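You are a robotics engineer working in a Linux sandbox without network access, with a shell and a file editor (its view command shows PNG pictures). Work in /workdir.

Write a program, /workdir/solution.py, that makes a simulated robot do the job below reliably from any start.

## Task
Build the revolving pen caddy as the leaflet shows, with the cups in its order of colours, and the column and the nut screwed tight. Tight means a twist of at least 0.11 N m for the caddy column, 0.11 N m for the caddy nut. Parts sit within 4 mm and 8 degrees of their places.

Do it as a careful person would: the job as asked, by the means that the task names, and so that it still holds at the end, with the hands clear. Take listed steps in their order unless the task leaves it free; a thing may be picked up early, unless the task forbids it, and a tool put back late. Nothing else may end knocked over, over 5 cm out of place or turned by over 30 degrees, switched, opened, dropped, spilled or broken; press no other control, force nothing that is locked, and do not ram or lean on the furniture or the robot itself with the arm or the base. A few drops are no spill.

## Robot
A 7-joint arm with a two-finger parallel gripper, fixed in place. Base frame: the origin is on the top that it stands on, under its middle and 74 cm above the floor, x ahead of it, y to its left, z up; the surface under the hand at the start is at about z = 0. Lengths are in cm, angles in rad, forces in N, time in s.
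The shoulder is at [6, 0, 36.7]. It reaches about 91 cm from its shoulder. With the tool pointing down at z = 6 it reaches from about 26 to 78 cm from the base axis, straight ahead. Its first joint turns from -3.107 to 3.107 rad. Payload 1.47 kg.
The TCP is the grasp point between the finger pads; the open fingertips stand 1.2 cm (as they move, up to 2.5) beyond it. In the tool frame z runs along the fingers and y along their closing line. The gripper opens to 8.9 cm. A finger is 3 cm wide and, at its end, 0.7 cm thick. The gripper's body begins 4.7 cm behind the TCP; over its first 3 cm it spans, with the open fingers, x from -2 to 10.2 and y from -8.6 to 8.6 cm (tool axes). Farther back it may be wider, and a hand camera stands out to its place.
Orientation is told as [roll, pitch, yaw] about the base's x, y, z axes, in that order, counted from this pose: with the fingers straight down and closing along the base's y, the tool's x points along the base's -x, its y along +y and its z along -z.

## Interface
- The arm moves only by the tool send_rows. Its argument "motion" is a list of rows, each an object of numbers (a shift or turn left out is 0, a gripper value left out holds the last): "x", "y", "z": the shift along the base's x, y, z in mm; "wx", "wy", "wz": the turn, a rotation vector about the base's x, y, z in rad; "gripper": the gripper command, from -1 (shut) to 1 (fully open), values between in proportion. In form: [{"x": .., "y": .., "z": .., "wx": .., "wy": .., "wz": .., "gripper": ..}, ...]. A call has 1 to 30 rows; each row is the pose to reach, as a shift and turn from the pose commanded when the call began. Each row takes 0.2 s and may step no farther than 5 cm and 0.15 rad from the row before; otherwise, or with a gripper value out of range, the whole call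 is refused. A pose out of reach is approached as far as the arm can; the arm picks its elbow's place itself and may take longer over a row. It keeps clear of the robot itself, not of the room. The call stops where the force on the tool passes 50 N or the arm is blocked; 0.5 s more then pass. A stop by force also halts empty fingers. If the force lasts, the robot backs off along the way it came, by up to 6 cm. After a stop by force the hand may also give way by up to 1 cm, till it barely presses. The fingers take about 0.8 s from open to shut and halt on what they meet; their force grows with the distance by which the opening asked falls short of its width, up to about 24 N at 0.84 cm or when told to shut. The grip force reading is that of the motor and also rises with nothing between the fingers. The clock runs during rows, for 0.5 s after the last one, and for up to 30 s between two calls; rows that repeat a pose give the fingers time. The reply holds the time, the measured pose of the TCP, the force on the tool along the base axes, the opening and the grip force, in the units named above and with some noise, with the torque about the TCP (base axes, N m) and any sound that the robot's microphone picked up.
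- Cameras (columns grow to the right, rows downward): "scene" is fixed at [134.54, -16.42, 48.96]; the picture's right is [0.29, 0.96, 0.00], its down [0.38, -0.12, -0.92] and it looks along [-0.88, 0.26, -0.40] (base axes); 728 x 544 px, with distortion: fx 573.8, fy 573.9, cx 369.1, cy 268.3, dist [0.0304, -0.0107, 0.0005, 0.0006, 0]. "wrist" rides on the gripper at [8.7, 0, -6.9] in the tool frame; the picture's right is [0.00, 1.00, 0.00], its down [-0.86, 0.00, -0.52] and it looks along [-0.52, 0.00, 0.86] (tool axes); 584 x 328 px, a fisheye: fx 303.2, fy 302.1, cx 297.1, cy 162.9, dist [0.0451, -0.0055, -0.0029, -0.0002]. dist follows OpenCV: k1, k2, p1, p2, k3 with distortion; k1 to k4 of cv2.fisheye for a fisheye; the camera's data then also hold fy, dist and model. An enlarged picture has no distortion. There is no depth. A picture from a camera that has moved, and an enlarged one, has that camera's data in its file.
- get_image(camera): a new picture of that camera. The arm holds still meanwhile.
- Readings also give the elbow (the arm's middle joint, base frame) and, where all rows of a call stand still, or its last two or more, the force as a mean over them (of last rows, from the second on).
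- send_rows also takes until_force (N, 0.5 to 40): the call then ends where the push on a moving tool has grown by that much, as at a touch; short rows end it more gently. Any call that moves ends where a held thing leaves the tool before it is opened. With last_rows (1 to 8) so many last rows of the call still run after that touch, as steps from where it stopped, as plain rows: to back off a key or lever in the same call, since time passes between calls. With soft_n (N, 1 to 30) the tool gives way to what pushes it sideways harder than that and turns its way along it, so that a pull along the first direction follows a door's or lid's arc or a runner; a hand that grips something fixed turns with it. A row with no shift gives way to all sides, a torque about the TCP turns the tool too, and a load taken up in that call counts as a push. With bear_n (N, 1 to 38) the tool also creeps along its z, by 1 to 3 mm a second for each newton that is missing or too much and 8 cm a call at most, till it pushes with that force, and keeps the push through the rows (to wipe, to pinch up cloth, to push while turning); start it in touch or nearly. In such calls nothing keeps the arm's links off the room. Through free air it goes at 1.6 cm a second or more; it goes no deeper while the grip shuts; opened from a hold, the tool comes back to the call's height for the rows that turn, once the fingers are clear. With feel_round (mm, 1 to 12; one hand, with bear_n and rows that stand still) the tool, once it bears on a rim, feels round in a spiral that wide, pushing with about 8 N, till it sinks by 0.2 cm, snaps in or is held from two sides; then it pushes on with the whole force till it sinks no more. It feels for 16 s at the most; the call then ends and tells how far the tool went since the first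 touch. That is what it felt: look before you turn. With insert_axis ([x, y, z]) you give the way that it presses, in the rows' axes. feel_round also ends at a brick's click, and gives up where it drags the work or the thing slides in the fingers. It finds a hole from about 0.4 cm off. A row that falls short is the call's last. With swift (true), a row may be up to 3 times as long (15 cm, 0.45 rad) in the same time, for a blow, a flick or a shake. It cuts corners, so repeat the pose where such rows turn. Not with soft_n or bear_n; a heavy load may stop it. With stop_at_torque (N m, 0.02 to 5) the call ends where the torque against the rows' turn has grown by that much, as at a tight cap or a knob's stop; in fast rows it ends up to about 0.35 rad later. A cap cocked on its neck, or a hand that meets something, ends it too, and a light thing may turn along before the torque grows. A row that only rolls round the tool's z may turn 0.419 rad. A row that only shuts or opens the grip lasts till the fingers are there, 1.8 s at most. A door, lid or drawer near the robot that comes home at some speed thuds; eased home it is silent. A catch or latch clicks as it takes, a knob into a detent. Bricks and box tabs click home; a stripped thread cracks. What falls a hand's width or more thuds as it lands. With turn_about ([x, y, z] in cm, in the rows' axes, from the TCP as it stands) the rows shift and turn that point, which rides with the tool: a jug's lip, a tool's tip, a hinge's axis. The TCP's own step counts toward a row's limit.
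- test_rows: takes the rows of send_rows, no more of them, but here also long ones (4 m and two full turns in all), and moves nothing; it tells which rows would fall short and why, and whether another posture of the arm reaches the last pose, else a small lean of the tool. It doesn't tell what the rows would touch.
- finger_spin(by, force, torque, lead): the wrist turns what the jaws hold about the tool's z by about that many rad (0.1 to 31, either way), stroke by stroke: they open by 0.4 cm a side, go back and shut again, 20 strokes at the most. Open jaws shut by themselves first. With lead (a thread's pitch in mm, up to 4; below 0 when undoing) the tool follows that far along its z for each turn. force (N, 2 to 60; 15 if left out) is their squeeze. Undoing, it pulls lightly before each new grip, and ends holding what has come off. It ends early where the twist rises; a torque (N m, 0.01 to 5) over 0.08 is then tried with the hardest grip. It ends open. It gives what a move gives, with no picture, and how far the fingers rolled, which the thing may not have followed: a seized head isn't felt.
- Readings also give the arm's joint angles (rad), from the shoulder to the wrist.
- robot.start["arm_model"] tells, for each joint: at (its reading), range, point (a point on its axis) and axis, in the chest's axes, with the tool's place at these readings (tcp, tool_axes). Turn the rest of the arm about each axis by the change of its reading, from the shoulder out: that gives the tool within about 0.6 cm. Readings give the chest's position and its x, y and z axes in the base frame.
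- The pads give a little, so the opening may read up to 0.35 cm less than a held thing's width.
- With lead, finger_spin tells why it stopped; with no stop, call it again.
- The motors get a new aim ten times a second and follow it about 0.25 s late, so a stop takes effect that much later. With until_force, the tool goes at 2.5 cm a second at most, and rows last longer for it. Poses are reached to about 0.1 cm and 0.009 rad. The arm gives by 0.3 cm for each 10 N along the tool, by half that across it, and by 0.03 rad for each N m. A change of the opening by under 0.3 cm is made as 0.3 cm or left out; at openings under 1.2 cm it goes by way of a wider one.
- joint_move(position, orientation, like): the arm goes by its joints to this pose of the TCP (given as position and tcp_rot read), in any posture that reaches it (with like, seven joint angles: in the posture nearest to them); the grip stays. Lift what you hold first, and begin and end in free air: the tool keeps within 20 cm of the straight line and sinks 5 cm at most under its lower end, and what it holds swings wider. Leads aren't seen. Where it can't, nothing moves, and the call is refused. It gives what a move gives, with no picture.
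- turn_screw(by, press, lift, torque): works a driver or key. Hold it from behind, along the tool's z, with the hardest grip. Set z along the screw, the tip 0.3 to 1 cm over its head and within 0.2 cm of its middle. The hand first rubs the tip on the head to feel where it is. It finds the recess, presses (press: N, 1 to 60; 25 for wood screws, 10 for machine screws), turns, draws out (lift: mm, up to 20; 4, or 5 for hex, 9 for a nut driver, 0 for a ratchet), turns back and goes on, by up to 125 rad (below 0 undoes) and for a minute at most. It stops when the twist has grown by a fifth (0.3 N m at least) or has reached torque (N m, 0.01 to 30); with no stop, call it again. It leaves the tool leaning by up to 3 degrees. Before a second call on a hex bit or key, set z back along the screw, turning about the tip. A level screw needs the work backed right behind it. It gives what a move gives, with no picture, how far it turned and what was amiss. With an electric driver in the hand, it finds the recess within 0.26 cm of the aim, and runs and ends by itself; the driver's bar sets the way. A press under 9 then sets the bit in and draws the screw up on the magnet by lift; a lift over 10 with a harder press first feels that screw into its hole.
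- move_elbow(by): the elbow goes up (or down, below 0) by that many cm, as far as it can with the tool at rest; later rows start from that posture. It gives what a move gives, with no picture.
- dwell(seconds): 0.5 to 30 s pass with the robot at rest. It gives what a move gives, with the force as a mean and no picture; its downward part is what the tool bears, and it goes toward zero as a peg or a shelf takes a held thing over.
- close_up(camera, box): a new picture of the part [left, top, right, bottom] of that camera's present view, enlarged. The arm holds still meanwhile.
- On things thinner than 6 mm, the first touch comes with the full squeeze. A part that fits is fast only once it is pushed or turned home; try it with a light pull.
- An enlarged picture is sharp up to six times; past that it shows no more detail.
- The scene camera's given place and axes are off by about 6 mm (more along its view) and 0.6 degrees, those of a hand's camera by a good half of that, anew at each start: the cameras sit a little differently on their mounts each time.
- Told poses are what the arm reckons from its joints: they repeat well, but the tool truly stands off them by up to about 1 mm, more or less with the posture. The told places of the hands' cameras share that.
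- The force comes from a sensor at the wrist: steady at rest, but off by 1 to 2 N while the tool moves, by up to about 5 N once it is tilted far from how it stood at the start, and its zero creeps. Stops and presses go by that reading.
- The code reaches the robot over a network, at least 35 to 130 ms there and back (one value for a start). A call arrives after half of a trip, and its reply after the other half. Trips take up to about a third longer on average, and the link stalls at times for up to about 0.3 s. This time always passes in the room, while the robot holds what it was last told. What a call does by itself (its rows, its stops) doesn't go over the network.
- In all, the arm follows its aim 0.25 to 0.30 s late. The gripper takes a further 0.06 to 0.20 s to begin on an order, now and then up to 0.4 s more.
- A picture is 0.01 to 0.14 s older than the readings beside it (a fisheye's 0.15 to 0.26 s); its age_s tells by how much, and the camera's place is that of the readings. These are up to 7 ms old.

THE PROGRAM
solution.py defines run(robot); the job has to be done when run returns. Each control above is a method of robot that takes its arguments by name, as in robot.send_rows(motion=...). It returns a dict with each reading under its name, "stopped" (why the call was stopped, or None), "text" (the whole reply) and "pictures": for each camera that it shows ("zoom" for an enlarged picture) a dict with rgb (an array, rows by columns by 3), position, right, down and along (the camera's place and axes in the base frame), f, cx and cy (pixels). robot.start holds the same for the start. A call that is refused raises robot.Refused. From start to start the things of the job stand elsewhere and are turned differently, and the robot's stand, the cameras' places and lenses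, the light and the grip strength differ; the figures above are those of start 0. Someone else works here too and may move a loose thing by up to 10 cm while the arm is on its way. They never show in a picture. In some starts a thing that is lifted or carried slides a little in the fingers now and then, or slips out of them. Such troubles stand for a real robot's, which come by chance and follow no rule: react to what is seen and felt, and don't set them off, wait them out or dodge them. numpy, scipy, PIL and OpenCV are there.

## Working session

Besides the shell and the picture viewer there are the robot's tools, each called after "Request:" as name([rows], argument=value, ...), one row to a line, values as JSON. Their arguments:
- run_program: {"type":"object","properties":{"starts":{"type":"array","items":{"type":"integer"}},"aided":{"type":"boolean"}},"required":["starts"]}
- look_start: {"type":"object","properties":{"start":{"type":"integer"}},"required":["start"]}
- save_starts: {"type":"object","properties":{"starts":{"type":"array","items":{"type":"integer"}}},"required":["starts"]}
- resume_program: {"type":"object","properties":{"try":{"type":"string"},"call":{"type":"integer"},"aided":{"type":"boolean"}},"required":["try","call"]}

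Start 0 reads:
clock: 0.0
position: [35.3, 39.17, 29.2]
tcp_rot: [0.0, 0.0, -0.002]
contact_force: [0.0, 0.0, 0.0]
wrist_torque: [0.0, 0.0, 0.0]
grip_width: 8.88
finger_force: 0.2
joint angles: [0.833, 0.099, 0.099, 2.028, -0.012, 1.016, -2.203]
elbow: [11.11, 6.31, 65.29]
chest position: [-0.02, -0.01, 36.7]
chest axes: [[1.0, -0.0004, 0.0], [0.0004, 1.0, 0.0], [0.0, 0.0, 1.0]]
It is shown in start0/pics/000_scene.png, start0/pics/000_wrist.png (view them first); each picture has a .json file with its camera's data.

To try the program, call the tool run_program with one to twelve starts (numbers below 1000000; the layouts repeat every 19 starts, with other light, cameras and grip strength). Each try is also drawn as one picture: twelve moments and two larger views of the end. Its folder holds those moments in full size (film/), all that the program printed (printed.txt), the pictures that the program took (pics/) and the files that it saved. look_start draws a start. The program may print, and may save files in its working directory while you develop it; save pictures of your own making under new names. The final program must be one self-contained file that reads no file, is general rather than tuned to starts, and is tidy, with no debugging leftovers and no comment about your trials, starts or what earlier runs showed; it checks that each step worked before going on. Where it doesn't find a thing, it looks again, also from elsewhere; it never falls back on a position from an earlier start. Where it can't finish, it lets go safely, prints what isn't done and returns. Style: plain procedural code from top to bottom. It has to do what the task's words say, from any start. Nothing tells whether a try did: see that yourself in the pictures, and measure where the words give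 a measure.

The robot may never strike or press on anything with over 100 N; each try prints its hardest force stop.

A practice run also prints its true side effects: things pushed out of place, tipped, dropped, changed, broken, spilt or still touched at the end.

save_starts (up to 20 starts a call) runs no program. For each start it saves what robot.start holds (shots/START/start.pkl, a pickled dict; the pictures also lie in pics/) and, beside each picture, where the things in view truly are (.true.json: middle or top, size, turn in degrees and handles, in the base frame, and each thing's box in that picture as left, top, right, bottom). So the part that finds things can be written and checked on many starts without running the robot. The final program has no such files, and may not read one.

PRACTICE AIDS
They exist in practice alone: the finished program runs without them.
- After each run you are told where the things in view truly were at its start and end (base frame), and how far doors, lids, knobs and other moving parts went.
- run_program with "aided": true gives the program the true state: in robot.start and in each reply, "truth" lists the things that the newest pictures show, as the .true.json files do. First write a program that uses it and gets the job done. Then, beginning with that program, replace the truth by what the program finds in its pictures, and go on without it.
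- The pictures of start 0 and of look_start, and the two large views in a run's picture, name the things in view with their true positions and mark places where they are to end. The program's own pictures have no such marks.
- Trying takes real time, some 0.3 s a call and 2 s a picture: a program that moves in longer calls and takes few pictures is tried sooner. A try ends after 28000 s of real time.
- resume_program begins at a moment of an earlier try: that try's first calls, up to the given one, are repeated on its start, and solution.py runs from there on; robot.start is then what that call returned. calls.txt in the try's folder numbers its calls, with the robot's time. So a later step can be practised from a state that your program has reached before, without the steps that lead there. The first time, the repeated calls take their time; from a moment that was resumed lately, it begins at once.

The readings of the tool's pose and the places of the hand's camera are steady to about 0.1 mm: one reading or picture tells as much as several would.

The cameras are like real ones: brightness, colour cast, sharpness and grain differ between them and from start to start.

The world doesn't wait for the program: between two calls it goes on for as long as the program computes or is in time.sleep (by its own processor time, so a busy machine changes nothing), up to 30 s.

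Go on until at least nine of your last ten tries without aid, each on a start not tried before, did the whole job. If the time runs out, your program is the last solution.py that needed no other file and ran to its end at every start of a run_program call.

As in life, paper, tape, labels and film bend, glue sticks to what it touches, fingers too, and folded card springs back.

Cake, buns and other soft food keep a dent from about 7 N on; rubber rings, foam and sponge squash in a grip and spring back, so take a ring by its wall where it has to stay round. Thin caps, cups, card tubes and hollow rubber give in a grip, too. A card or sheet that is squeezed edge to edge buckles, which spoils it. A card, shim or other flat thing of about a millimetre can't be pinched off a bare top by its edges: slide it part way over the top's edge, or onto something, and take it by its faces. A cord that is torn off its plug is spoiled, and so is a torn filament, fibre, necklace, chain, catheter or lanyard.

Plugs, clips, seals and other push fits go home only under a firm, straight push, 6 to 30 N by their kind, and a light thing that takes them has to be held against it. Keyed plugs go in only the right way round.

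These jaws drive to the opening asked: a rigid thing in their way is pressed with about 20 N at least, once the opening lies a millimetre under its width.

```bash
cd /workdir; ls -laR . | head -50; cat start0/pics/*.json; nproc; python3 -c "import cv2,scipy,numpy;print(cv2.__version__,scipy.__version__,numpy.__version__)"
```

```text
.:
total 16
drwxr-xr-x  4 agent agent 4096 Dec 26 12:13 .
drwxr-xr-x 22 root  root  4096 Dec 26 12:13 ..
drwxr-xr-x  2 agent agent 4096 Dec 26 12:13 pics
drwxr-xr-x  3 agent agent 4096 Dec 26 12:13 start0

./pics:
total 8
drwxr-xr-x 2 agent agent 4096 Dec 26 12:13 .
drwxr-xr-x 4 agent agent 4096 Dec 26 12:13 ..

./start0:
total 12
drwxr-xr-x 3 agent agent 4096 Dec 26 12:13 .
drwxr-xr-x 4 agent agent 4096 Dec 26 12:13 ..
drwxr-xr-x 2 agent agent 4096 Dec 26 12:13 pics

./start0/pics:
total 776
drwxr-xr-x 2 agent agent   4096 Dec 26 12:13 .
drwxr-xr-x 3 agent agent   4096 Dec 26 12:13 ..
-rw-r--r-- 1 agent agent    273 Jan  1  1970 000_scene.json
-rw-r--r-- 1 agent agent 477699 Jan  1  1970 000_scene.png
-rw-r--r-- 1 agent agent    271 Jan  1  1970 000_wrist.json
-rw-r--r-- 1 agent agent 295438 Jan  1  1970 000_wrist.png
{"position": [134.54, -16.42, 48.96], "right": [0.2884, 0.9575, 0.0], "down": [0.3844, -0.1158, -0.9159], "along": [-0.877, 0.2641, -0.4014], "f": 573.8, "cx": 369.1, "cy": 268.3, "fy": 573.9, "dist": [0.0304, -0.0107, 0.0005, 0.0006, 0], "model": "radial", "age_s": 0.036}{"position": [26.57, 39.08, 36.1], "right": [0.0022, 1.0, -0.0002], "down": [0.8556, -0.0018, 0.5176], "along": [0.5176, -0.0014, -0.8556], "f": 303.2, "cx": 297.1, "cy": 162.9, "fy": 302.1, "dist": [0.0451, -0.0055, -0.0029, -0.0002], "model": "fisheye", "age_s": 0.237}2
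4.12.0 1.16.1 2.3.5
```

View /workdir/start0/pics/000_scene.png

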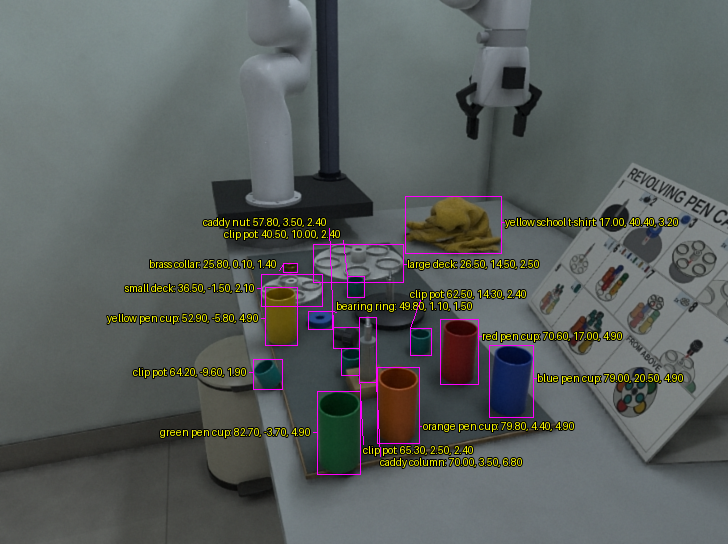

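View /workdir/start0/pics/000_wrist.png

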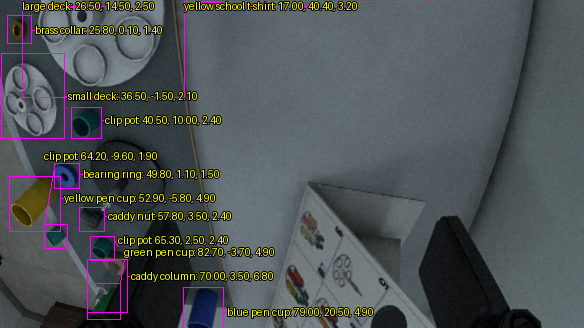

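Request:
save_starts(starts=[0,1,2,3,4,5,6,7,8,9,10,11,12,13,14,15,16,17,18])

```text
shots/0: start.pkl, pics/000_scene.true.json, pics/000_wrist.true.json
shots/1: start.pkl, pics/000_scene.true.json, pics/000_wrist.true.json
shots/2: start.pkl, pics/000_scene.true.json, pics/000_wrist.true.json
shots/3: start.pkl, pics/000_scene.true.json, pics/000_wrist.true.json
shots/4: start.pkl, pics/000_scene.true.json, pics/000_wrist.true.json
shots/5: start.pkl, pics/000_scene.true.json, pics/000_wrist.true.json
shots/6: start.pkl, pics/000_scene.true.json, pics/000_wrist.true.json
shots/7: start.pkl, pics/000_scene.true.json, pics/000_wrist.true.json
shots/8: start.pkl, pics/000_scene.true.json, pics/000_wrist.true.json
shots/9: start.pkl, pics/000_scene.true.json, pics/000_wrist.true.json
shots/10: start.pkl, pics/000_scene.true.json, pics/000_wrist.true.json
shots/11: start.pkl, pics/000_scene.true.json, pics/000_wrist.true.json
shots/12: start.pkl, pics/000_scene.true.json, pics/000_wrist.true.json
shots/13: start.pkl, pics/000_scene.true.json, pics/000_wrist.true.json
shots/14: start.pkl, pics/000_scene.true.json, pics/000_wrist.true.json
shots/15: start.pkl, pics/000_scene.true.json, pics/000_wrist.true.json
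shots/16: start.pkl, pics/000_scene.true.json, pics/000_wrist.true.json
shots/17: start.pkl, pics/000_scene.true.json, pics/000_wrist.true.json
shots/18: start.pkl, pics/000_scene.true.json, pics/000_wrist.true.json
```

Request:
look_start(start=1)

```text
clock: 0.0
position: [28.48, 24.59, 27.8]
tcp_rot: [0.002, 0.002, 0.0]
contact_force: [0.0, 0.0, 0.0]
wrist_torque: [0.0, 0.0, 0.0]
grip_width: 8.88
finger_force: 0.1
joint angles: [0.698, -0.412, 0.126, 2.587, 0.065, 0.965, -2.365]
elbow: [0.31, -4.01, 65.6]
chest position: [0.0, -0.01, 36.69]
chest axes: [[1.0, -0.0002, 0.0], [0.0002, 1.0, 0.0], [0.0, 0.0, 1.0]]
pictures: runs/002_start1/pics/000_scene.png, runs/002_start1/pics/000_wrist.png
```

```bash
cd /workdir; ls shots/0 shots/0/pics; cat shots/0/pics/000_scene.true.json; echo; python3 -c "
import pickle
d=pickle.load(open('shots/0/start.pkl','rb'))
for k,v in d.items():
    if k=='pictures':
        for c,p in v.items(): print(c,{a:(b if a!='rgb' else b.shape) for a,b in p.items()})
    else: print(k,v)
"
```

```text
shots/0:
pics
start.pkl

shots/0/pics:
000_scene.json
000_scene.png
000_scene.true.json
000_wrist.json
000_wrist.png
000_wrist.true.json
{"time_s": 0.0, "things": [{"name": "bearing ring", "centre": [49.8, 1.1, 1.5], "size": [4.2, 4.2, 1.2], "yaw": 2.0, "tilt": 0, "foot_top_z": [0.9, 2.1], "box": [308, 311, 332, 329]}, {"name": "large deck", "centre": [26.5, 14.5, 2.5], "size": [19.0, 19.0, 3.2], "yaw": 0.0, "tilt": 0, "foot_top_z": [0.9, 4.1], "box": [313, 244, 403, 282]}, {"name": "brass collar", "centre": [25.8, 0.1, 1.4], "size": [2.8, 2.8, 1.0], "yaw": -91.0, "tilt": 0, "foot_top_z": [0.9, 1.9], "box": [283, 263, 297, 272]}, {"name": "small deck", "centre": [36.5, -1.5, 2.1], "size": [11.6, 11.6, 2.4], "yaw": 0.0, "tilt": 0, "foot_top_z":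 [0.9, 3.3], "box": [261, 274, 322, 306]}, {"name": "red pen cup", "centre": [70.6, 17.0, 4.9], "size": [4.8, 4.8, 8.0], "yaw": -125.0, "tilt": 0, "foot_top_z": [0.9, 8.9], "box": [440, 319, 478, 384]}, {"name": "yellow pen cup", "centre": [52.9, -5.8, 4.9], "size": [4.8, 4.8, 8.0], "yaw": -32.0, "tilt": 0, "foot_top_z": [0.9, 8.9], "box": [265, 287, 297, 345]}, {"name": "green pen cup", "centre": [82.7, -3.7, 4.9], "size": [4.8, 4.8, 8.0], "yaw": 72.0, "tilt": 0, "foot_top_z": [0.9, 8.9], "box": [317, 391, 360, 474]}, {"name": "blue pen cup", "centre": [79.0, 20.5, 4.9], "size": [4.8, 4.8, 8.0], "yaw": 0.0, "tilt": 0, "foot_top_z": [0.9, 8.9], "box": [489, 345, 533, 417]}, {"name": "orange pen cup", "centre": [79.8, 4.4, 4.9], "size": [4.8, 4.8, 8.0], "yaw": -138.0, "tilt": 0, "foot_top_z": [0.9, 8.9], "box": [377, 367, 419, 443]}, {"name": "clip pot", "centre": [62.5, 14.3, 2.4], "size": [3.2, 3.2, 3.0], "yaw": 128.0, "tilt": 0, "foot_top_z": [0.9, 3.9], "box": [410, 328, 431, 355]}, {"name": "clip pot", "centre": [40.5, 10.0, 2.4], "size": [3.2, 3.2, 3.0], "yaw": -87.0, "tilt": 0, "foot_top_z": [0.9, 3.9], "box": [347, 276, 364, 297]}, {"name": "clip pot", "centre": [64.2, -9.6, 1.9], "size": [3.2, 3.2, 3.0], "yaw": 150.0, "tilt": 21, "foot_top_z": [-0.3, 4.1], "box": [253, 359, 282, 389]}, {"name": "clip pot", "centre": [65.3, 2.5, 2.4], "size": [3.2, 3.2, 3.0], "yaw": 139.0, "tilt": 0, "foot_top_z": [0.9, 3.9], "box": [341, 348, 359, 375]}, {"name": "caddy column", "centre": [70.0, 3.5, 6.8], "size": [2.2, 2.2, 10.9], "yaw": 0.0, "tilt": 0, "foot_top_z": [1.3, 12.2], "box": [359, 317, 376, 382]}, {"name": "caddy nut", "centre": [57.8, 3.5, 2.4], "size": [3.0, 3.0, 3.7], "yaw": -131.0, "tilt": 90, "foot_top_z": [0.9, 3.9], "box": [333, 327, 359, 348]}, {"name": "yellow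 school t-shirt", "centre": [17.0, 40.4, 3.2], "corners": [[15.0, 29.4, 0.6], [26.6, 47.7, 0.4], [17.1, 50.8, 1.1], [5.5, 35.4, 1.2]], "top_z": 10.8, "own_corners": [[15.5, 48.9, 0.2], [17.4, 41.2, 0.1], [7.1, 35.6, 0.1], [24.3, 46.1, 0.1]], "lies_open": 0.2, "neck": [14.2, 31.4, 0.2], "box": [405, 196, 501, 253]}]}
stopped None
text clock: 0.0
position: [35.3, 39.17, 29.2]
tcp_rot: [0.0, 0.0, -0.002]
contact_force: [0.0, 0.0, 0.0]
wrist_torque: [0.0, 0.0, 0.0]
grip_width: 8.88
finger_force: 0.2
joint angles: [0.833, 0.099, 0.099, 2.028, -0.012, 1.016, -2.203]
elbow: [11.11, 6.31, 65.29]
chest position: [-0.02, -0.01, 36.7]
chest axes: [[1.0, -0.0004, 0.0], [0.0004, 1.0, 0.0], [0.0, 0.0, 1.0]]
clock 0.0
position [35.3, 39.17, 29.2]
tcp_rot [0.0, 0.0, -0.002]
contact_force [0.0, 0.0, 0.0]
wrist_torque [0.0, 0.0, 0.0]
grip_width 8.88
finger_force 0.2
joint angles [0.833, 0.099, 0.099, 2.028, -0.012, 1.016, -2.203]
elbow [11.11, 6.31, 65.29]
chest position [-0.02, -0.01, 36.7]
chest axes [[1.0, -0.0004, 0.0], [0.0004, 1.0, 0.0], [0.0, 0.0, 1.0]]
scene {'position': array([134.54, -16.42,  48.96]), 'right': array([0.2884, 0.9575, 0.    ]), 'down': array([ 0.3844, -0.1158, -0.9159]), 'along': array([-0.877 ,  0.2641, -0.4014]), 'f': 573.8, 'cx': 369.1, 'cy': 268.3, 'fy': 573.9, 'dist': array([ 0.0304, -0.0107,  0.0005,  0.0006,  0.    ]), 'model': 'radial', 'age_s': 0.036, 'rgb': (544, 728, 3)}
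wrist {'position': array([26.57, 39.08, 36.1 ]), 'right': array([ 2.2e-03,  1.0e+00, -2.0e-04]), 'down': array([ 0.8556, -0.0018,  0.5176]), 'along': array([ 0.5176, -0.0014, -0.8556]), 'f': 303.2, 'cx': 297.1, 'cy': 162.9, 'fy': 302.1, 'dist': array([ 0.0451, -0.0055, -0.0029, -0.0002]), 'model': 'fisheye', 'age_s': 0.237, 'rgb': (328, 584, 3)}
arm_model {'at': [0.83217, 0.09896, 0.09966, 2.02772, -0.01152, 1.01543, -2.20313], 'range': [[-3.05433, 3.05433], [-2.02458, 2.05949], [-3.05433, 3.05433], [-0.05236, 3.15905], [-3.05433, 3.05433], [-1.65806, 3.10669], [-3.05433, 3.05433]], 'point': [[6.0, 0.0, 0.0], [6.0, 0.0, 0.0], [7.95, 2.14, 29.16], [11.06, 6.33, 28.64], [30.78, 33.03, 17.17], [30.78, 33.03, 17.17], [35.27, 39.16, 7.47]], 'axis': [[0.0, 0.0, 1.0], [-0.7394, 0.6732, 0.0], [0.0665, 0.073, 0.9951], [-0.8024, 0.5967, 0.0098], [0.5029, 0.6849, -0.5272], [-0.806, 0.5919, 0.0], [0.0, 0.0001, -1.0]], 'slides': [False, False, False, False, False, False, False], 'tcp': [35.27, 39.16, -7.51], 'tool_axes': [[-1.0, 0.0011, 0.0], [0.0011, 1.0, 0.0001], [0.0, 0.0001, -1.0]]}
```

View /workdir/runs/002_start1/pics/000_scene.png

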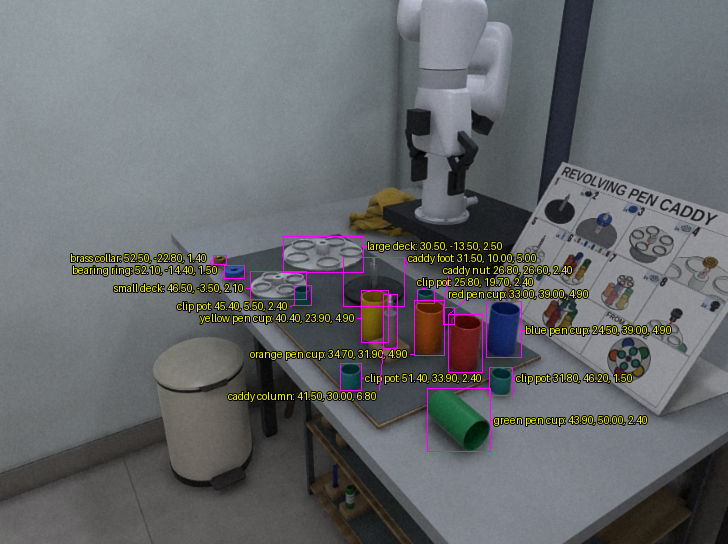

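```bash
cd /workdir; python3 -c "
import json,pickle
for s in range(19):
    d=pickle.load(open(f'shots/{s}/start.pkl','rb'))
    print('==',s,d['position'],d['pictures']['scene']['position'],d['pictures']['scene']['f'], d['pictures']['scene']['rgb'].shape, d['pictures']['wrist']['f'])
    T={}
    for c in ['scene','wrist']:
        for t in json.load(open(f'shots/{s}/pics/000_{c}.true.json'))['things']:
            T[(t['name'],tuple(t.get('centre',[0])))]=t
    for k,t in sorted(T.items()):
        print('  ',t['name'],t.get('centre'),t.get('size') if s<2 else '',t.get('yaw'),'TILT %s'%t.get('tilt') if t.get('tilt') else '', {a:b for a,b in t.items() if a not in ('name','centre','size','yaw','tilt','box','foot_top_z','corners','own_corners')} or '')
" > /tmp/all.txt; head -80 /tmp/all.txt; grep -E "==|TILT" /tmp/all.txt
```

```text
== 0 [35.3, 39.17, 29.2] [134.54 -16.42  48.96] 573.8 (544, 728, 3) 303.2
   bearing ring [49.8, 1.1, 1.5] [4.2, 4.2, 1.2] 2.0  
   blue pen cup [79.0, 20.5, 4.9] [4.8, 4.8, 8.0] 0.0  
   brass collar [25.8, 0.1, 1.4] [2.8, 2.8, 1.0] -91.0  
   caddy column [70.0, 3.5, 6.8] [2.2, 2.2, 10.9] 0.0  
   caddy nut [57.8, 3.5, 2.4] [3.0, 3.0, 3.7] -131.0 TILT 90 
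   clip pot [40.5, 10.0, 2.4] [3.2, 3.2, 3.0] -87.0  
   clip pot [62.5, 14.3, 2.4] [3.2, 3.2, 3.0] 128.0  
   clip pot [64.2, -9.6, 1.9] [3.2, 3.2, 3.0] 150.0 TILT 21 
   clip pot [65.3, 2.5, 2.4] [3.2, 3.2, 3.0] 139.0  
   green pen cup [82.7, -3.7, 4.9] [4.8, 4.8, 8.0] 72.0  
   large deck [26.5, 14.5, 2.5] [19.0, 19.0, 3.2] 0.0  
   orange pen cup [79.8, 4.4, 4.9] [4.8, 4.8, 8.0] -138.0  
   red pen cup [70.6, 17.0, 4.9] [4.8, 4.8, 8.0] -125.0  
   small deck [36.5, -1.5, 2.1] [11.6, 11.6, 2.4] 0.0  
   yellow pen cup [52.9, -5.8, 4.9] [4.8, 4.8, 8.0] -32.0  
   yellow school t-shirt [17.0, 40.4, 3.2] None None  {'top_z': 10.8, 'lies_open': 0.2, 'neck': [14.2, 31.4, 0.2]}
== 1 [28.48, 24.59, 27.8] [87.78 95.06 53.02] 561.2 (544, 728, 3) 303.2
   bearing ring [52.1, -14.4, 1.5] [4.2, 4.2, 1.2] -99.0  
   blue pen cup [24.5, 39.0, 4.9] [4.8, 4.8, 8.0] 90.0  
   brass collar [52.5, -22.8, 1.4] [2.8, 2.8, 1.0] 37.0  
   caddy column [41.5, 30.0, 6.8] [2.2, 2.2, 10.9] 90.0  
   caddy foot [31.5, 10.0, 5.0] [12.4, 12.4, 8.2] 90.0  
   caddy nut [26.8, 26.6, 2.4] [3.0, 3.0, 3.7] 159.0 TILT 90 
   clip pot [25.8, 19.7, 2.4] [3.2, 3.2, 3.0] 111.0  
   clip pot [31.8, 46.2, 1.5] [3.2, 3.2, 3.0] -109.0  
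   clip pot [45.4, 5.5, 2.4] [3.2, 3.2, 3.0] 8.0  
   clip pot [51.4, 33.9, 2.4] [3.2, 3.2, 3.0] -98.0  
   green pen cup [43.9, 50.0, 2.4] [4.8, 4.8, 8.0] -2.0 TILT 90 
   large deck [30.5, -13.5, 2.5] [19.0, 19.0, 3.2] 90.0  
   orange pen cup [34.7, 31.9, 4.9] [4.8, 4.8, 8.0] 147.0  
   red pen cup [33.0, 39.0, 4.9] [4.8, 4.8, 8.0] 90.0  
   small deck [46.5, -3.5, 2.1] [11.6, 11.6, 2.4] 90.0  
   yellow pen cup [40.4, 23.9, 4.9] [4.8, 4.8, 8.0] -89.0  
== 2 [45.4, -8.67, 27.95] [104.37 -42.52  54.68] 692.6 (544, 728, 3) 303.2
   bearing ring [38.7, -14.5, 1.5]  98.0  
   blue pen cup [19.5, 39.0, 4.9]  90.0  
   brass collar [48.8, -23.9, 1.0]  -86.0 TILT 24 
   caddy column [36.5, 30.0, 6.8]  90.0  
   caddy kit board [31.5, 10.0, 1.5]  90.0  
   caddy nut [21.9, 23.9, 2.4]  124.0 TILT 90 
   clip pot [29.9, 22.2, 2.4]  108.0  
   clip pot [38.7, 23.7, 2.4]  -121.0  
   clip pot [42.8, 32.6, 2.4]  150.0  
   clip pot [49.5, 21.7, 1.9]  -95.0 TILT 23 
   green pen cup [27.8, 39.3, 4.9]  169.0  
   large deck [25.5, -13.5, 2.5]  90.0  
   orange pen cup [26.8, 30.9, 4.9]  -173.0  
   red pen cup [43.9, 39.3, 4.9]  -63.0  
   small deck [41.5, -3.5, 2.1]  90.0  
   yellow pen cup [17.3, 31.4, 4.9]  16.0  
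== 3 [33.95, 37.26, 25.08] [ 72.76 100.54  52.14] 601.2 (544, 728, 3) 303.2
   bearing ring [33.2, -0.2, 1.5]  -105.0  
   blue pen cup [29.4, 39.0, 4.9]  90.0  
   brass collar [55.6, -12.5, 1.4]  139.0  
   caddy column [46.4, 30.0, 6.8]  90.0  
   caddy nut [33.0, 25.3, 2.4]  65.0 TILT 90 
   clip pot [38.4, 34.6, 2.4]  50.0  
   clip pot [39.1, 0.5, 2.4]  -91.0  
   clip pot [46.2, 22.3, 2.4]  0.0  
   clip pot [56.8, 16.4, 2.4]  -87.0  
   green pen cup [46.4, 50.3, 2.4]  173.0 TILT 90 
   large deck [35.4, -13.5, 2.5]  90.0  
   leaflet [6.9, 36.5, 13.3]  105.0  
   orange pen cup [48.7, 13.9, 4.9]  34.0  
   red pen cup [39.9, 22.1, 4.9]  13.0  
   small deck [51.4, -3.5, 2.1]  90.0  
   yellow pen cup [52.5, 6.5, 4.9]  102.0  
== 4 [43.7, 30.69, 35.51] [ 45.92 140.8   73.85] 732.5 (544, 728, 3) 303.2
   bearing ring [45.5, -16.8, 1.5]  126.0  
   blue pen cup [19.5, 39.0, 4.9]  90.0  
   brass collar [44.2, -24.5, 1.2]  107.0 TILT 35 
   caddy column [36.5, 30.0, 6.8]  90.0  
   caddy kit board [31.5, 10.0, 1.5]  90.0  
   caddy nut [38.0, 34.3, 2.4]  -161.0 TILT 90 
   clip pot [38.1, 20.3, 2.4]  -6.0  
   clip pot [38.5, 13.2, 2.4]  155.0  
   clip pot [38.5, 40.7, 2.4]  152.0  
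   clip pot [40.9, 28.2, 2.4]  179.0  
   green pen cup [46.4, 43.3, 4.9]  93.0  
== 0 [35.3, 39.17, 29.2] [134.54 -16.42  48.96] 573.8 (544, 728, 3) 303.2
   caddy nut [57.8, 3.5, 2.4] [3.0, 3.0, 3.7] -131.0 TILT 90 
   clip pot [64.2, -9.6, 1.9] [3.2, 3.2, 3.0] 150.0 TILT 21 
== 1 [28.48, 24.59, 27.8] [87.78 95.06 53.02] 561.2 (544, 728, 3) 303.2
   caddy nut [26.8, 26.6, 2.4] [3.0, 3.0, 3.7] 159.0 TILT 90 
   green pen cup [43.9, 50.0, 2.4] [4.8, 4.8, 8.0] -2.0 TILT 90 
== 2 [45.4, -8.67, 27.95] [104.37 -42.52  54.68] 692.6 (544, 728, 3) 303.2
   brass collar [48.8, -23.9, 1.0]  -86.0 TILT 24 
   caddy nut [21.9, 23.9, 2.4]  124.0 TILT 90 
   clip pot [49.5, 21.7, 1.9]  -95.0 TILT 23 
== 3 [33.95, 37.26, 25.08] [ 72.76 100.54  52.14] 601.2 (544, 728, 3) 303.2
   caddy nut [33.0, 25.3, 2.4]  65.0 TILT 90 
   green pen cup [46.4, 50.3, 2.4]  173.0 TILT 90 
== 4 [43.7, 30.69, 35.51] [ 45.92 140.8   73.85] 732.5 (544, 728, 3) 303.2
   brass collar [44.2, -24.5, 1.2]  107.0 TILT 35 
   caddy nut [38.0, 34.3, 2.4]  -161.0 TILT 90 
== 5 [17.09, 48.86, 35.88] [ 17.38 148.24  37.61] 518.3 (544, 728, 3) 303.2
   bearing ring [51.6, 24.7, 1.2]  40.0 TILT 18 
   caddy nut [16.3, 52.8, 2.4]  -161.0 TILT 90 
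   clip pot [34.2, 43.0, 1.9]  69.0 TILT 20 
== 6 [46.03, -5.02, 31.64] [96.98 55.76 91.09] 555.1 (544, 728, 3) 303.2
   caddy nut [38.7, 2.1, 2.4]  -56.0 TILT 90 
== 7 [42.46, -1.76, 30.73] [105.7  -46.94  59.61] 730.3 (544, 728, 3) 303.2
   caddy nut [35.2, 35.1, 2.4]  111.0 TILT 90 
   clip pot [44.5, -27.3, 1.6]  -2.0 TILT 90 
== 8 [33.03, 23.97, 28.86] [123.06 -28.65  51.59] 706.4 (544, 728, 3) 303.2
   brass collar [54.2, -22.3, 1.0]  110.0 TILT 21 
   caddy nut [40.3, 5.3, 2.4]  -168.0 TILT 90 
   clip pot [54.4, 20.1, 1.9]  -154.0 TILT 23 
== 9 [45.93, -6.01, 28.12] [121.92 -27.43  58.32] 716.5 (544, 728, 3) 303.2
   brass collar [66.3, -53.6, 1.0]  -155.0 TILT 22 
   caddy nut [-3.1, -22.6, 1.5]  138.0 TILT 90 
   clip pot [24.3, -8.8, 1.6]  139.0 TILT 90 
   clip pot [43.7, -28.3, 1.6]  140.0 TILT 90 
== 10 [37.6, 11.03, 34.7] [39.9  64.58 70.95] 356.1 (544, 728, 3) 303.2
   brass collar [84.8, 22.1, 1.1]  77.0 TILT 27 
   caddy nut [12.5, 23.1, 1.5]  172.0 TILT 90 
   clip pot [31.5, 31.0, 1.6]  -4.0 TILT 90 
== 11 [11.14, 35.55, 29.47] [-33.9  158.7   67.71] 732.5 (544, 728, 3) 303.2
   caddy nut [16.5, 43.6, 2.4]  -31.0 TILT 90 
   clip pot [5.3, 64.7, 1.6]  47.0 TILT 90 
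   clip pot [16.0, 60.5, 2.0]  -50.0 TILT 30 
== 12 [34.26, 27.14, 27.3] [105.49 120.22  71.84] 732.5 (544, 728, 3) 303.2
   caddy nut [52.0, 39.3, 2.4]  -34.0 TILT 90 
== 13 [38.25, 8.53, 36.01] [ 87.73 112.92  45.61] 552.0 (544, 728, 3) 303.2
   caddy nut [39.1, 14.9, 2.4]  96.0 TILT 90 
   clip pot [49.8, 12.9, 1.9]  107.0 TILT 19 
   clip pot [51.0, 42.7, 1.6]  -95.0 TILT 90 
   red pen cup [27.3, 50.6, 2.4]  177.0 TILT 90 
== 14 [45.49, -8.63, 35.0] [121.9  -23.19  53.06] 732.5 (544, 728, 3) 303.2
   caddy nut [13.9, -22.8, 2.4]  -132.0 TILT 90 
   clip pot [37.0, -23.2, 1.9]  97.0 TILT 19 
== 15 [45.66, 7.71, 31.75] [98.73 80.17 50.15] 684.2 (544, 728, 3) 303.2
   brass collar [80.0, 19.2, 1.0]  -95.0 TILT 21 
   caddy nut [21.0, 4.5, 2.4]  125.0 TILT 90 
== 16 [36.37, 13.33, 32.25] [ 76.83 112.15  59.91] 540.1 (544, 728, 3) 303.2
   caddy nut [42.5, 18.8, 2.4]  146.0 TILT 90 
   clip pot [54.8, 5.3, 1.9]  171.0 TILT 18 
== 17 [34.75, 34.38, 26.09] [ 63.68  37.19 109.47] 443.7 (544, 728, 3) 303.2
   bearing ring [75.4, 18.9, 1.2]  5.0 TILT 18 
   caddy nut [20.3, 12.9, 2.4]  -60.0 TILT 90 
== 18 [19.83, 41.5, 35.07] [ 91.53 100.33  34.01] 557.2 (544, 728, 3) 303.2
   brass collar [46.4, -24.6, 1.1]  122.0 TILT 31 
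   caddy nut [28.2, 44.6, 1.7]  90.0 TILT 99 
   red pen cup [49.9, 50.5, 2.4]  5.0 TILT 90 
```

```bash
cd /workdir; mkdir -p dev; python3 -c "
import cv2,numpy as np
ims=[cv2.imread(f'shots/{s}/pics/000_scene.png') for s in range(19)]
print([i.shape for i in ims])
ims=[cv2.resize(i,(728,544)) for i in ims]
ims.append(ims[0]*0)
for k in range(5):
    a=ims[4*k:4*k+4]
    cv2.imwrite(f'dev/m{k}.png',np.vstack([np.hstack(a[:2]),np.hstack(a[2:])]))
"
```

```text
[(544, 728, 3), (544, 728, 3), (544, 728, 3), (544, 728, 3), (544, 728, 3), (544, 728, 3), (544, 728, 3), (544, 728, 3), (544, 728, 3), (544, 728, 3), (544, 728, 3), (544, 728, 3), (544, 728, 3), (544, 728, 3), (544, 728, 3), (544, 728, 3), (544, 728, 3), (544, 728, 3), (544, 728, 3)]
```

```bash
cd /workdir; sed -n 70,400p /tmp/all.txt | awk '{$1=$1};1' | sed 's/pen cup//; s/caddy //; s/, /,/g' | tr '\n' ';' | sed 's/==/\n==/g'
```

```text
bearing ring [45.5,-16.8,1.5] 126.0;blue  [19.5,39.0,4.9] 90.0;brass collar [44.2,-24.5,1.2] 107.0 TILT 35;column [36.5,30.0,6.8] 90.0;kit board [31.5,10.0,1.5] 90.0;nut [38.0,34.3,2.4] -161.0 TILT 90;clip pot [38.1,20.3,2.4] -6.0;clip pot [38.5,13.2,2.4] 155.0;clip pot [38.5,40.7,2.4] 152.0;clip pot [40.9,28.2,2.4] 179.0;green  [46.4,43.3,4.9] 93.0;large deck [25.5,-13.5,2.5] 90.0;orange  [28.6,38.3,4.9] 140.0;red  [23.3,20.9,4.9] 72.0;small deck [41.5,-3.5,2.1] 90.0;yellow  [44.2,21.4,4.9] 98.0;
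== 5 [17.09,48.86,35.88] [ 17.38 148.24 37.61] 518.3 (544,728,3) 303.2;bearing ring [51.6,24.7,1.2] 40.0 TILT 18;blue  [-6.7,41.4,4.9] 135.0;brass collar [23.5,16.3,1.4] 7.0;column [11.6,47.0,6.8] 135.0;kit board [22.3,29.4,1.5] 135.0;nut [16.3,52.8,2.4] -161.0 TILT 90;clip pot [13.9,60.3,2.4] -41.0;clip pot [24.7,38.3,2.4] 134.0;clip pot [33.1,34.1,2.4] 35.0;clip pot [34.2,43.0,1.9] 69.0 TILT 20;green  [1.3,50.6,4.9] 2.0;large deck [34.6,8.5,2.5] 135.0;orange  [8.7,31.2,4.9] -64.0;red  [16.9,43.1,4.9] 66.0;small deck [38.9,26.9,2.1] 135.0;yellow  [6.5,43.8,4.9] 14.0;
== 6 [46.03,-5.02,31.64] [96.98 55.76 91.09] 555.1 (544,728,3) 303.2;bearing ring [74.5,20.7,1.5] 22.0;blue  [21.0,-0.5,4.9] -180.0;brass collar [80.1,27.9,1.4] -70.0;column [30.0,16.5,6.8] -180.0;foot [50.0,6.5,5.0] -180.0;nut [38.7,2.1,2.4] -56.0 TILT 90;clip pot [19.8,21.9,2.4] 101.0;clip pot [37.5,12.9,2.4] 120.0;clip pot [53.1,17.9,2.4] -139.0;clip pot [60.3,0.5,2.4] -164.0;green  [26.6,27.2,4.9] -83.0;large deck [73.5,5.5,2.5] -180.0;orange  [19.0,5.7,4.9] 177.0;red  [37.4,22.8,4.9] 16.0;small deck [63.9,25.1,2.1] 86.0;yellow  [30.0,-0.5,4.9] -180.0;
== 7 [42.46,-1.76,30.73] [105.7 -46.94 59.61] 730.3 (544,728,3) 303.2;bearing ring [43.9,7.2,1.5] 179.0;blue  [19.5,39.0,4.9] 90.0;brass collar [30.4,0.5,1.4] 117.0;column [36.5,30.0,6.8] 90.0;kit board [31.5,10.0,1.5] 90.0;nut [35.2,35.1,2.4] 111.0 TILT 90;clip pot [31.7,22.0,2.4] -44.0;clip pot [39.9,35.4,2.4] 76.0;clip pot [40.8,24.7,2.4] -94.0;clip pot [44.5,-27.3,1.6] -2.0 TILT 90;green  [40.7,41.5,4.9] -10.0;large deck [25.5,-13.5,2.5] 90.0;orange  [21.9,20.7,4.9] 159.0;red  [40.3,18.0,4.9] 30.0;small deck [41.5,-3.5,2.1] 90.0;yellow  [24.1,31.7,4.9] 104.0;
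== 8 [33.03,23.97,28.86] [123.06 -28.65 51.59] 706.4 (544,728,3) 303.2;bearing ring [52.1,-16.2,1.5] -80.0;blue  [24.5,39.0,4.9] 90.0;brass collar [54.2,-22.3,1.0] 110.0 TILT 21;column [41.5,30.0,6.8] 90.0;foot [31.5,10.0,5.0] 90.0;nut [40.3,5.3,2.4] -168.0 TILT 90;clip pot [34.1,20.3,2.4] -120.0;clip pot [45.2,15.0,2.4] -34.0;clip pot [51.7,25.8,2.4] -83.0;clip pot [54.4,20.1,1.9] -154.0 TILT 23;green  [34.9,39.0,4.9] -163.0;large deck [30.5,-13.5,2.5] 90.0;orange  [51.2,31.6,4.9] 95.0;red  [51.2,39.3,4.9] -144.0;small deck [46.5,-3.5,2.1] 90.0;yellow  [26.0,27.4,4.9] -1.0;
== 9 [45.93,-6.01,28.12] [121.92 -27.43 58.32] 716.5 (544,728,3) 303.2;bearing ring [55.5,-49.8,1.5] 135.0;blue  [0.4,-29.3,4.9] 135.0;brass collar [66.3,-53.6,1.0] -155.0 TILT 22;column [18.7,-23.7,6.8] 135.0;nut [-3.1,-22.6,1.5] 138.0 TILT 90;clip pot [10.9,-26.9,2.4] 54.0;clip pot [24.3,-8.8,1.6] 139.0 TILT 90;clip pot [32.8,-51.3,2.4] -145.0;clip pot [43.7,-28.3,1.6] 140.0 TILT 90;green  [8.3,-16.9,4.9] -107.0;large deck [41.7,-62.2,2.5] 135.0;orange  [17.3,-34.5,4.9] 40.0;red  [24.0,-19.2,4.9] 136.0;small deck [46.0,-43.8,2.1] 135.0;yellow  [34.9,-37.7,4.9] 116.0;
== 10 [37.6,11.03,34.7] [39.9 64.58 70.95] 356.1 (544,728,3) 303.2;bearing ring [52.8,23.2,1.5] -144.0;blue  [21.0,-0.5,4.9] 180.0;brass collar [84.8,22.1,1.1] 77.0 TILT 27;column [30.0,16.5,6.8] -180.0;foot [50.0,6.5,5.0] 180.0;nut [12.5,23.1,1.5] 172.0 TILT 90;clip pot [31.5,31.0,1.6] -4.0 TILT 90;clip pot [35.2,1.6,2.4] -173.0;clip pot [39.0,10.5,2.4] -157.0;clip pot [43.2,19.5,2.4] -93.0;green  [36.0,18.3,4.9] -37.0;large deck [73.5,5.5,2.5] -180.0;orange  [23.3,27.2,4.9] 159.0;red  [21.0,8.0,4.9] -180.0;small deck [63.5,21.5,2.1] -180.0;yellow  [28.1,0.4,4.9] -65.0;
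== 11 [11.14,35.55,29.47] [-33.9 158.7 67.71] 732.5 (544,728,3) 303.2;bearing ring [55.8,15.9,1.5] -145.0;blue  [-6.7,41.4,4.9] 135.0;brass collar [47.7,14.7,1.4] -125.0;column [11.6,47.0,6.8] 135.0;foot [18.7,25.8,5.0] 135.0;nut [16.5,43.6,2.4] -31.0 TILT 90;clip pot [5.3,64.7,1.6] 47.0 TILT 90;clip pot [11.2,36.0,2.4] -100.0;clip pot [16.0,60.5,2.0] -50.0 TILT 30;clip pot [43.7,19.0,2.4] 37.0;green  [26.0,48.1,4.9] -87.0;large deck [34.6,8.5,2.5] 135.0;orange  [3.4,57.3,4.9] 27.0;red  [4.1,40.4,4.9] -64.0;small deck [38.9,26.9,2.1] 135.0;yellow  [-0.9,32.9,4.9] -148.0;
== 12 [34.26,27.14,27.3] [105.49 120.22 71.84] 732.5 (544,728,3) 303.2;bearing ring [47.6,-15.9,1.5] 14.0;blue  [24.5,39.0,4.9] 90.0;brass collar [43.4,8.2,1.4] -120.0;column [41.5,30.0,6.8] 90.0;foot [31.5,10.0,5.0] 90.0;nut [52.0,39.3,2.4] -34.0 TILT 90;clip pot [35.1,40.3,2.4] -39.0;clip pot [41.3,34.5,2.4] -99.0;clip pot [48.9,14.1,2.4] 169.0;clip pot [51.8,19.1,2.4] 179.0;green  [44.9,43.4,4.9] -68.0;large deck [30.5,-13.5,2.5] 90.0;orange  [33.1,28.2,4.9] 170.0;red  [32.4,20.6,4.9] 8.0;small deck [46.5,-3.5,2.1] 90.0;yellow  [42.8,23.8,4.9] 63.0;
== 13 [38.25,8.53,36.01] [ 87.73 112.92 45.61] 552.0 (544,728,3) 303.2;bearing ring [44.0,-14.5,1.5] 90.0;blue  [19.5,39.0,4.9] 90.0;brass collar [43.7,-22.1,1.4] 130.0;column [36.5,30.0,6.8] 90.0;foot [26.5,10.0,5.0] 90.0;nut [39.1,14.9,2.4] 96.0 TILT 90;clip pot [26.2,19.0,2.4] 91.0;clip pot [36.2,21.6,2.4] -24.0;clip pot [49.8,12.9,1.9] 107.0 TILT 19;clip pot [51.0,42.7,1.6] -95.0 TILT 90;green  [35.8,41.9,4.9] -177.0;large deck [25.5,-13.5,2.5] 90.0;orange  [43.2,28.1,4.9] 48.0;red  [27.3,50.6,2.4] 177.0 TILT 90;small deck [41.5,-3.5,2.1] 90.0;yellow  [22.1,30.1,4.9] 111.0;
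== 14 [45.49,-8.63,35.0] [121.9 -23.19 53.06] 732.5 (544,728,3) 303.2;bearing ring [62.8,-52.2,1.5] 140.0;blue  [0.4,-29.3,4.9] 135.0;brass collar [52.1,-51.1,1.4] -121.0;column [18.7,-23.7,6.8] 135.0;nut [13.9,-22.8,2.4] -132.0 TILT 90;clip pot [8.1,-37.7,2.4] 30.0;clip pot [19.5,-17.8,2.4] -166.0;clip pot [37.0,-23.2,1.9] 97.0 TILT 19;clip pot [40.0,-34.3,2.4] 135.0;green  [33.0,-36.6,4.9] -28.0;large deck [41.7,-62.2,2.5] 135.0;orange  [22.5,-32.1,4.9] 157.0;red  [29.4,-22.0,4.9] -137.0;small deck [46.0,-43.8,2.1] 135.0;yellow  [13.0,-31.2,4.9] -121.0;
== 15 [45.66,7.71,31.75] [98.73 80.17 50.15] 684.2 (544,728,3) 303.2;bearing ring [76.5,9.2,1.5] 46.0;blue  [21.0,-10.5,4.9] 180.0;brass collar [80.0,19.2,1.0] -95.0 TILT 21;column [30.0,6.5,6.8] 180.0;kit board [50.0,1.5,1.5] 180.0;nut [21.0,4.5,2.4] 125.0 TILT 90;clip pot [39.8,3.7,2.4] 14.0;clip pot [40.2,9.7,2.4] 37.0;clip pot [45.9,9.4,2.4] -95.0;clip pot [54.4,8.4,2.4] 180.0;green  [30.0,15.3,4.9] -89.0;large deck [73.5,-4.5,2.5] 180.0;orange  [31.6,0.5,4.9] -26.0;red  [21.0,-2.0,4.9] -180.0;small deck [63.3,15.5,2.1] 2.0;yellow  [30.0,-10.5,4.9] 180.0;
== 16 [36.37,13.33,32.25] [ 76.83 112.15 59.91] 540.1 (544,728,3) 303.2;bearing ring [52.0,-15.3,1.5] 12.0;blue  [24.5,39.0,4.9] 90.0;brass collar [52.2,-22.0,1.4] 135.0;column [41.5,30.0,6.8] 90.0;foot [31.5,10.0,5.0] 90.0;nut [42.5,18.8,2.4] 146.0 TILT 90;clip pot [33.1,22.5,2.4] 73.0;clip pot [35.6,31.8,2.4] 106.0;clip pot [50.9,12.7,2.4] 39.0;clip pot [54.8,5.3,1.9] 171.0 TILT 18;green  [47.5,28.9,4.9] -59.0;large deck [35.0,-21.5,2.5] -92.0;orange  [42.3,12.2,4.9] -169.0;red  [42.1,39.3,4.9] 59.0;small deck [46.5,-3.5,2.1] 90.0;yellow  [48.9,19.7,4.9] -77.0;
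== 17 [34.75,34.38,26.09] [ 63.68 37.19 109.47] 443.7 (544,728,3) 303.2;bearing ring [75.4,18.9,1.2] 5.0 TILT 18;blue  [21.0,-10.5,4.9] 180.0;brass collar [76.0,10.7,1.4] 38.0;column [30.0,6.5,6.8] 180.0;kit board [50.0,1.5,1.5] 180.0;nut [20.3,12.9,2.4] -60.0 TILT 90;clip pot [34.0,17.7,2.4] 79.0;clip pot [40.0,6.8,2.4] 22.0;clip pot [40.6,17.6,2.4] 48.0;clip pot [45.8,14.0,2.4] 180.0;green  [27.4,15.2,4.9] 172.0;large deck [73.5,-4.5,2.5] 180.0;orange  [25.6,-4.1,4.9] -180.0;red  [18.4,0.9,4.9] 63.0;small deck [61.5,14.8,2.1] -48.0;yellow  [38.8,-3.3,4.9] -29.0;
== 18 [19.83,41.5,35.07] [ 91.53 100.33 34.01] 557.2 (544,728,3) 303.2;bearing ring [46.9,-15.7,1.5] -24.0;blue  [19.5,39.0,4.9] 90.0;brass collar [46.4,-24.6,1.1] 122.0 TILT 31;column [36.5,30.0,6.8] 90.0;nut [28.2,44.6,1.7] 90.0 TILT 99;clip pot [21.3,24.2,2.4] 14.0;clip pot [38.1,36.7,2.4] -102.0;clip pot [38.5,15.2,2.4] -57.0;clip pot [46.0,21.5,2.4] -25.0;green  [27.0,34.6,4.9] -82.0;large deck [25.5,-13.5,2.5] 90.0;leaflet [-1.1,44.9,13.3] 89.0;orange  [29.3,26.9,4.9] 40.0;red  [49.9,50.5,2.4] 5.0 TILT 90;small deck [41.5,-3.5,2.1] 90.0;yellow  [37.3,7.2,4.9] -141.0;
```

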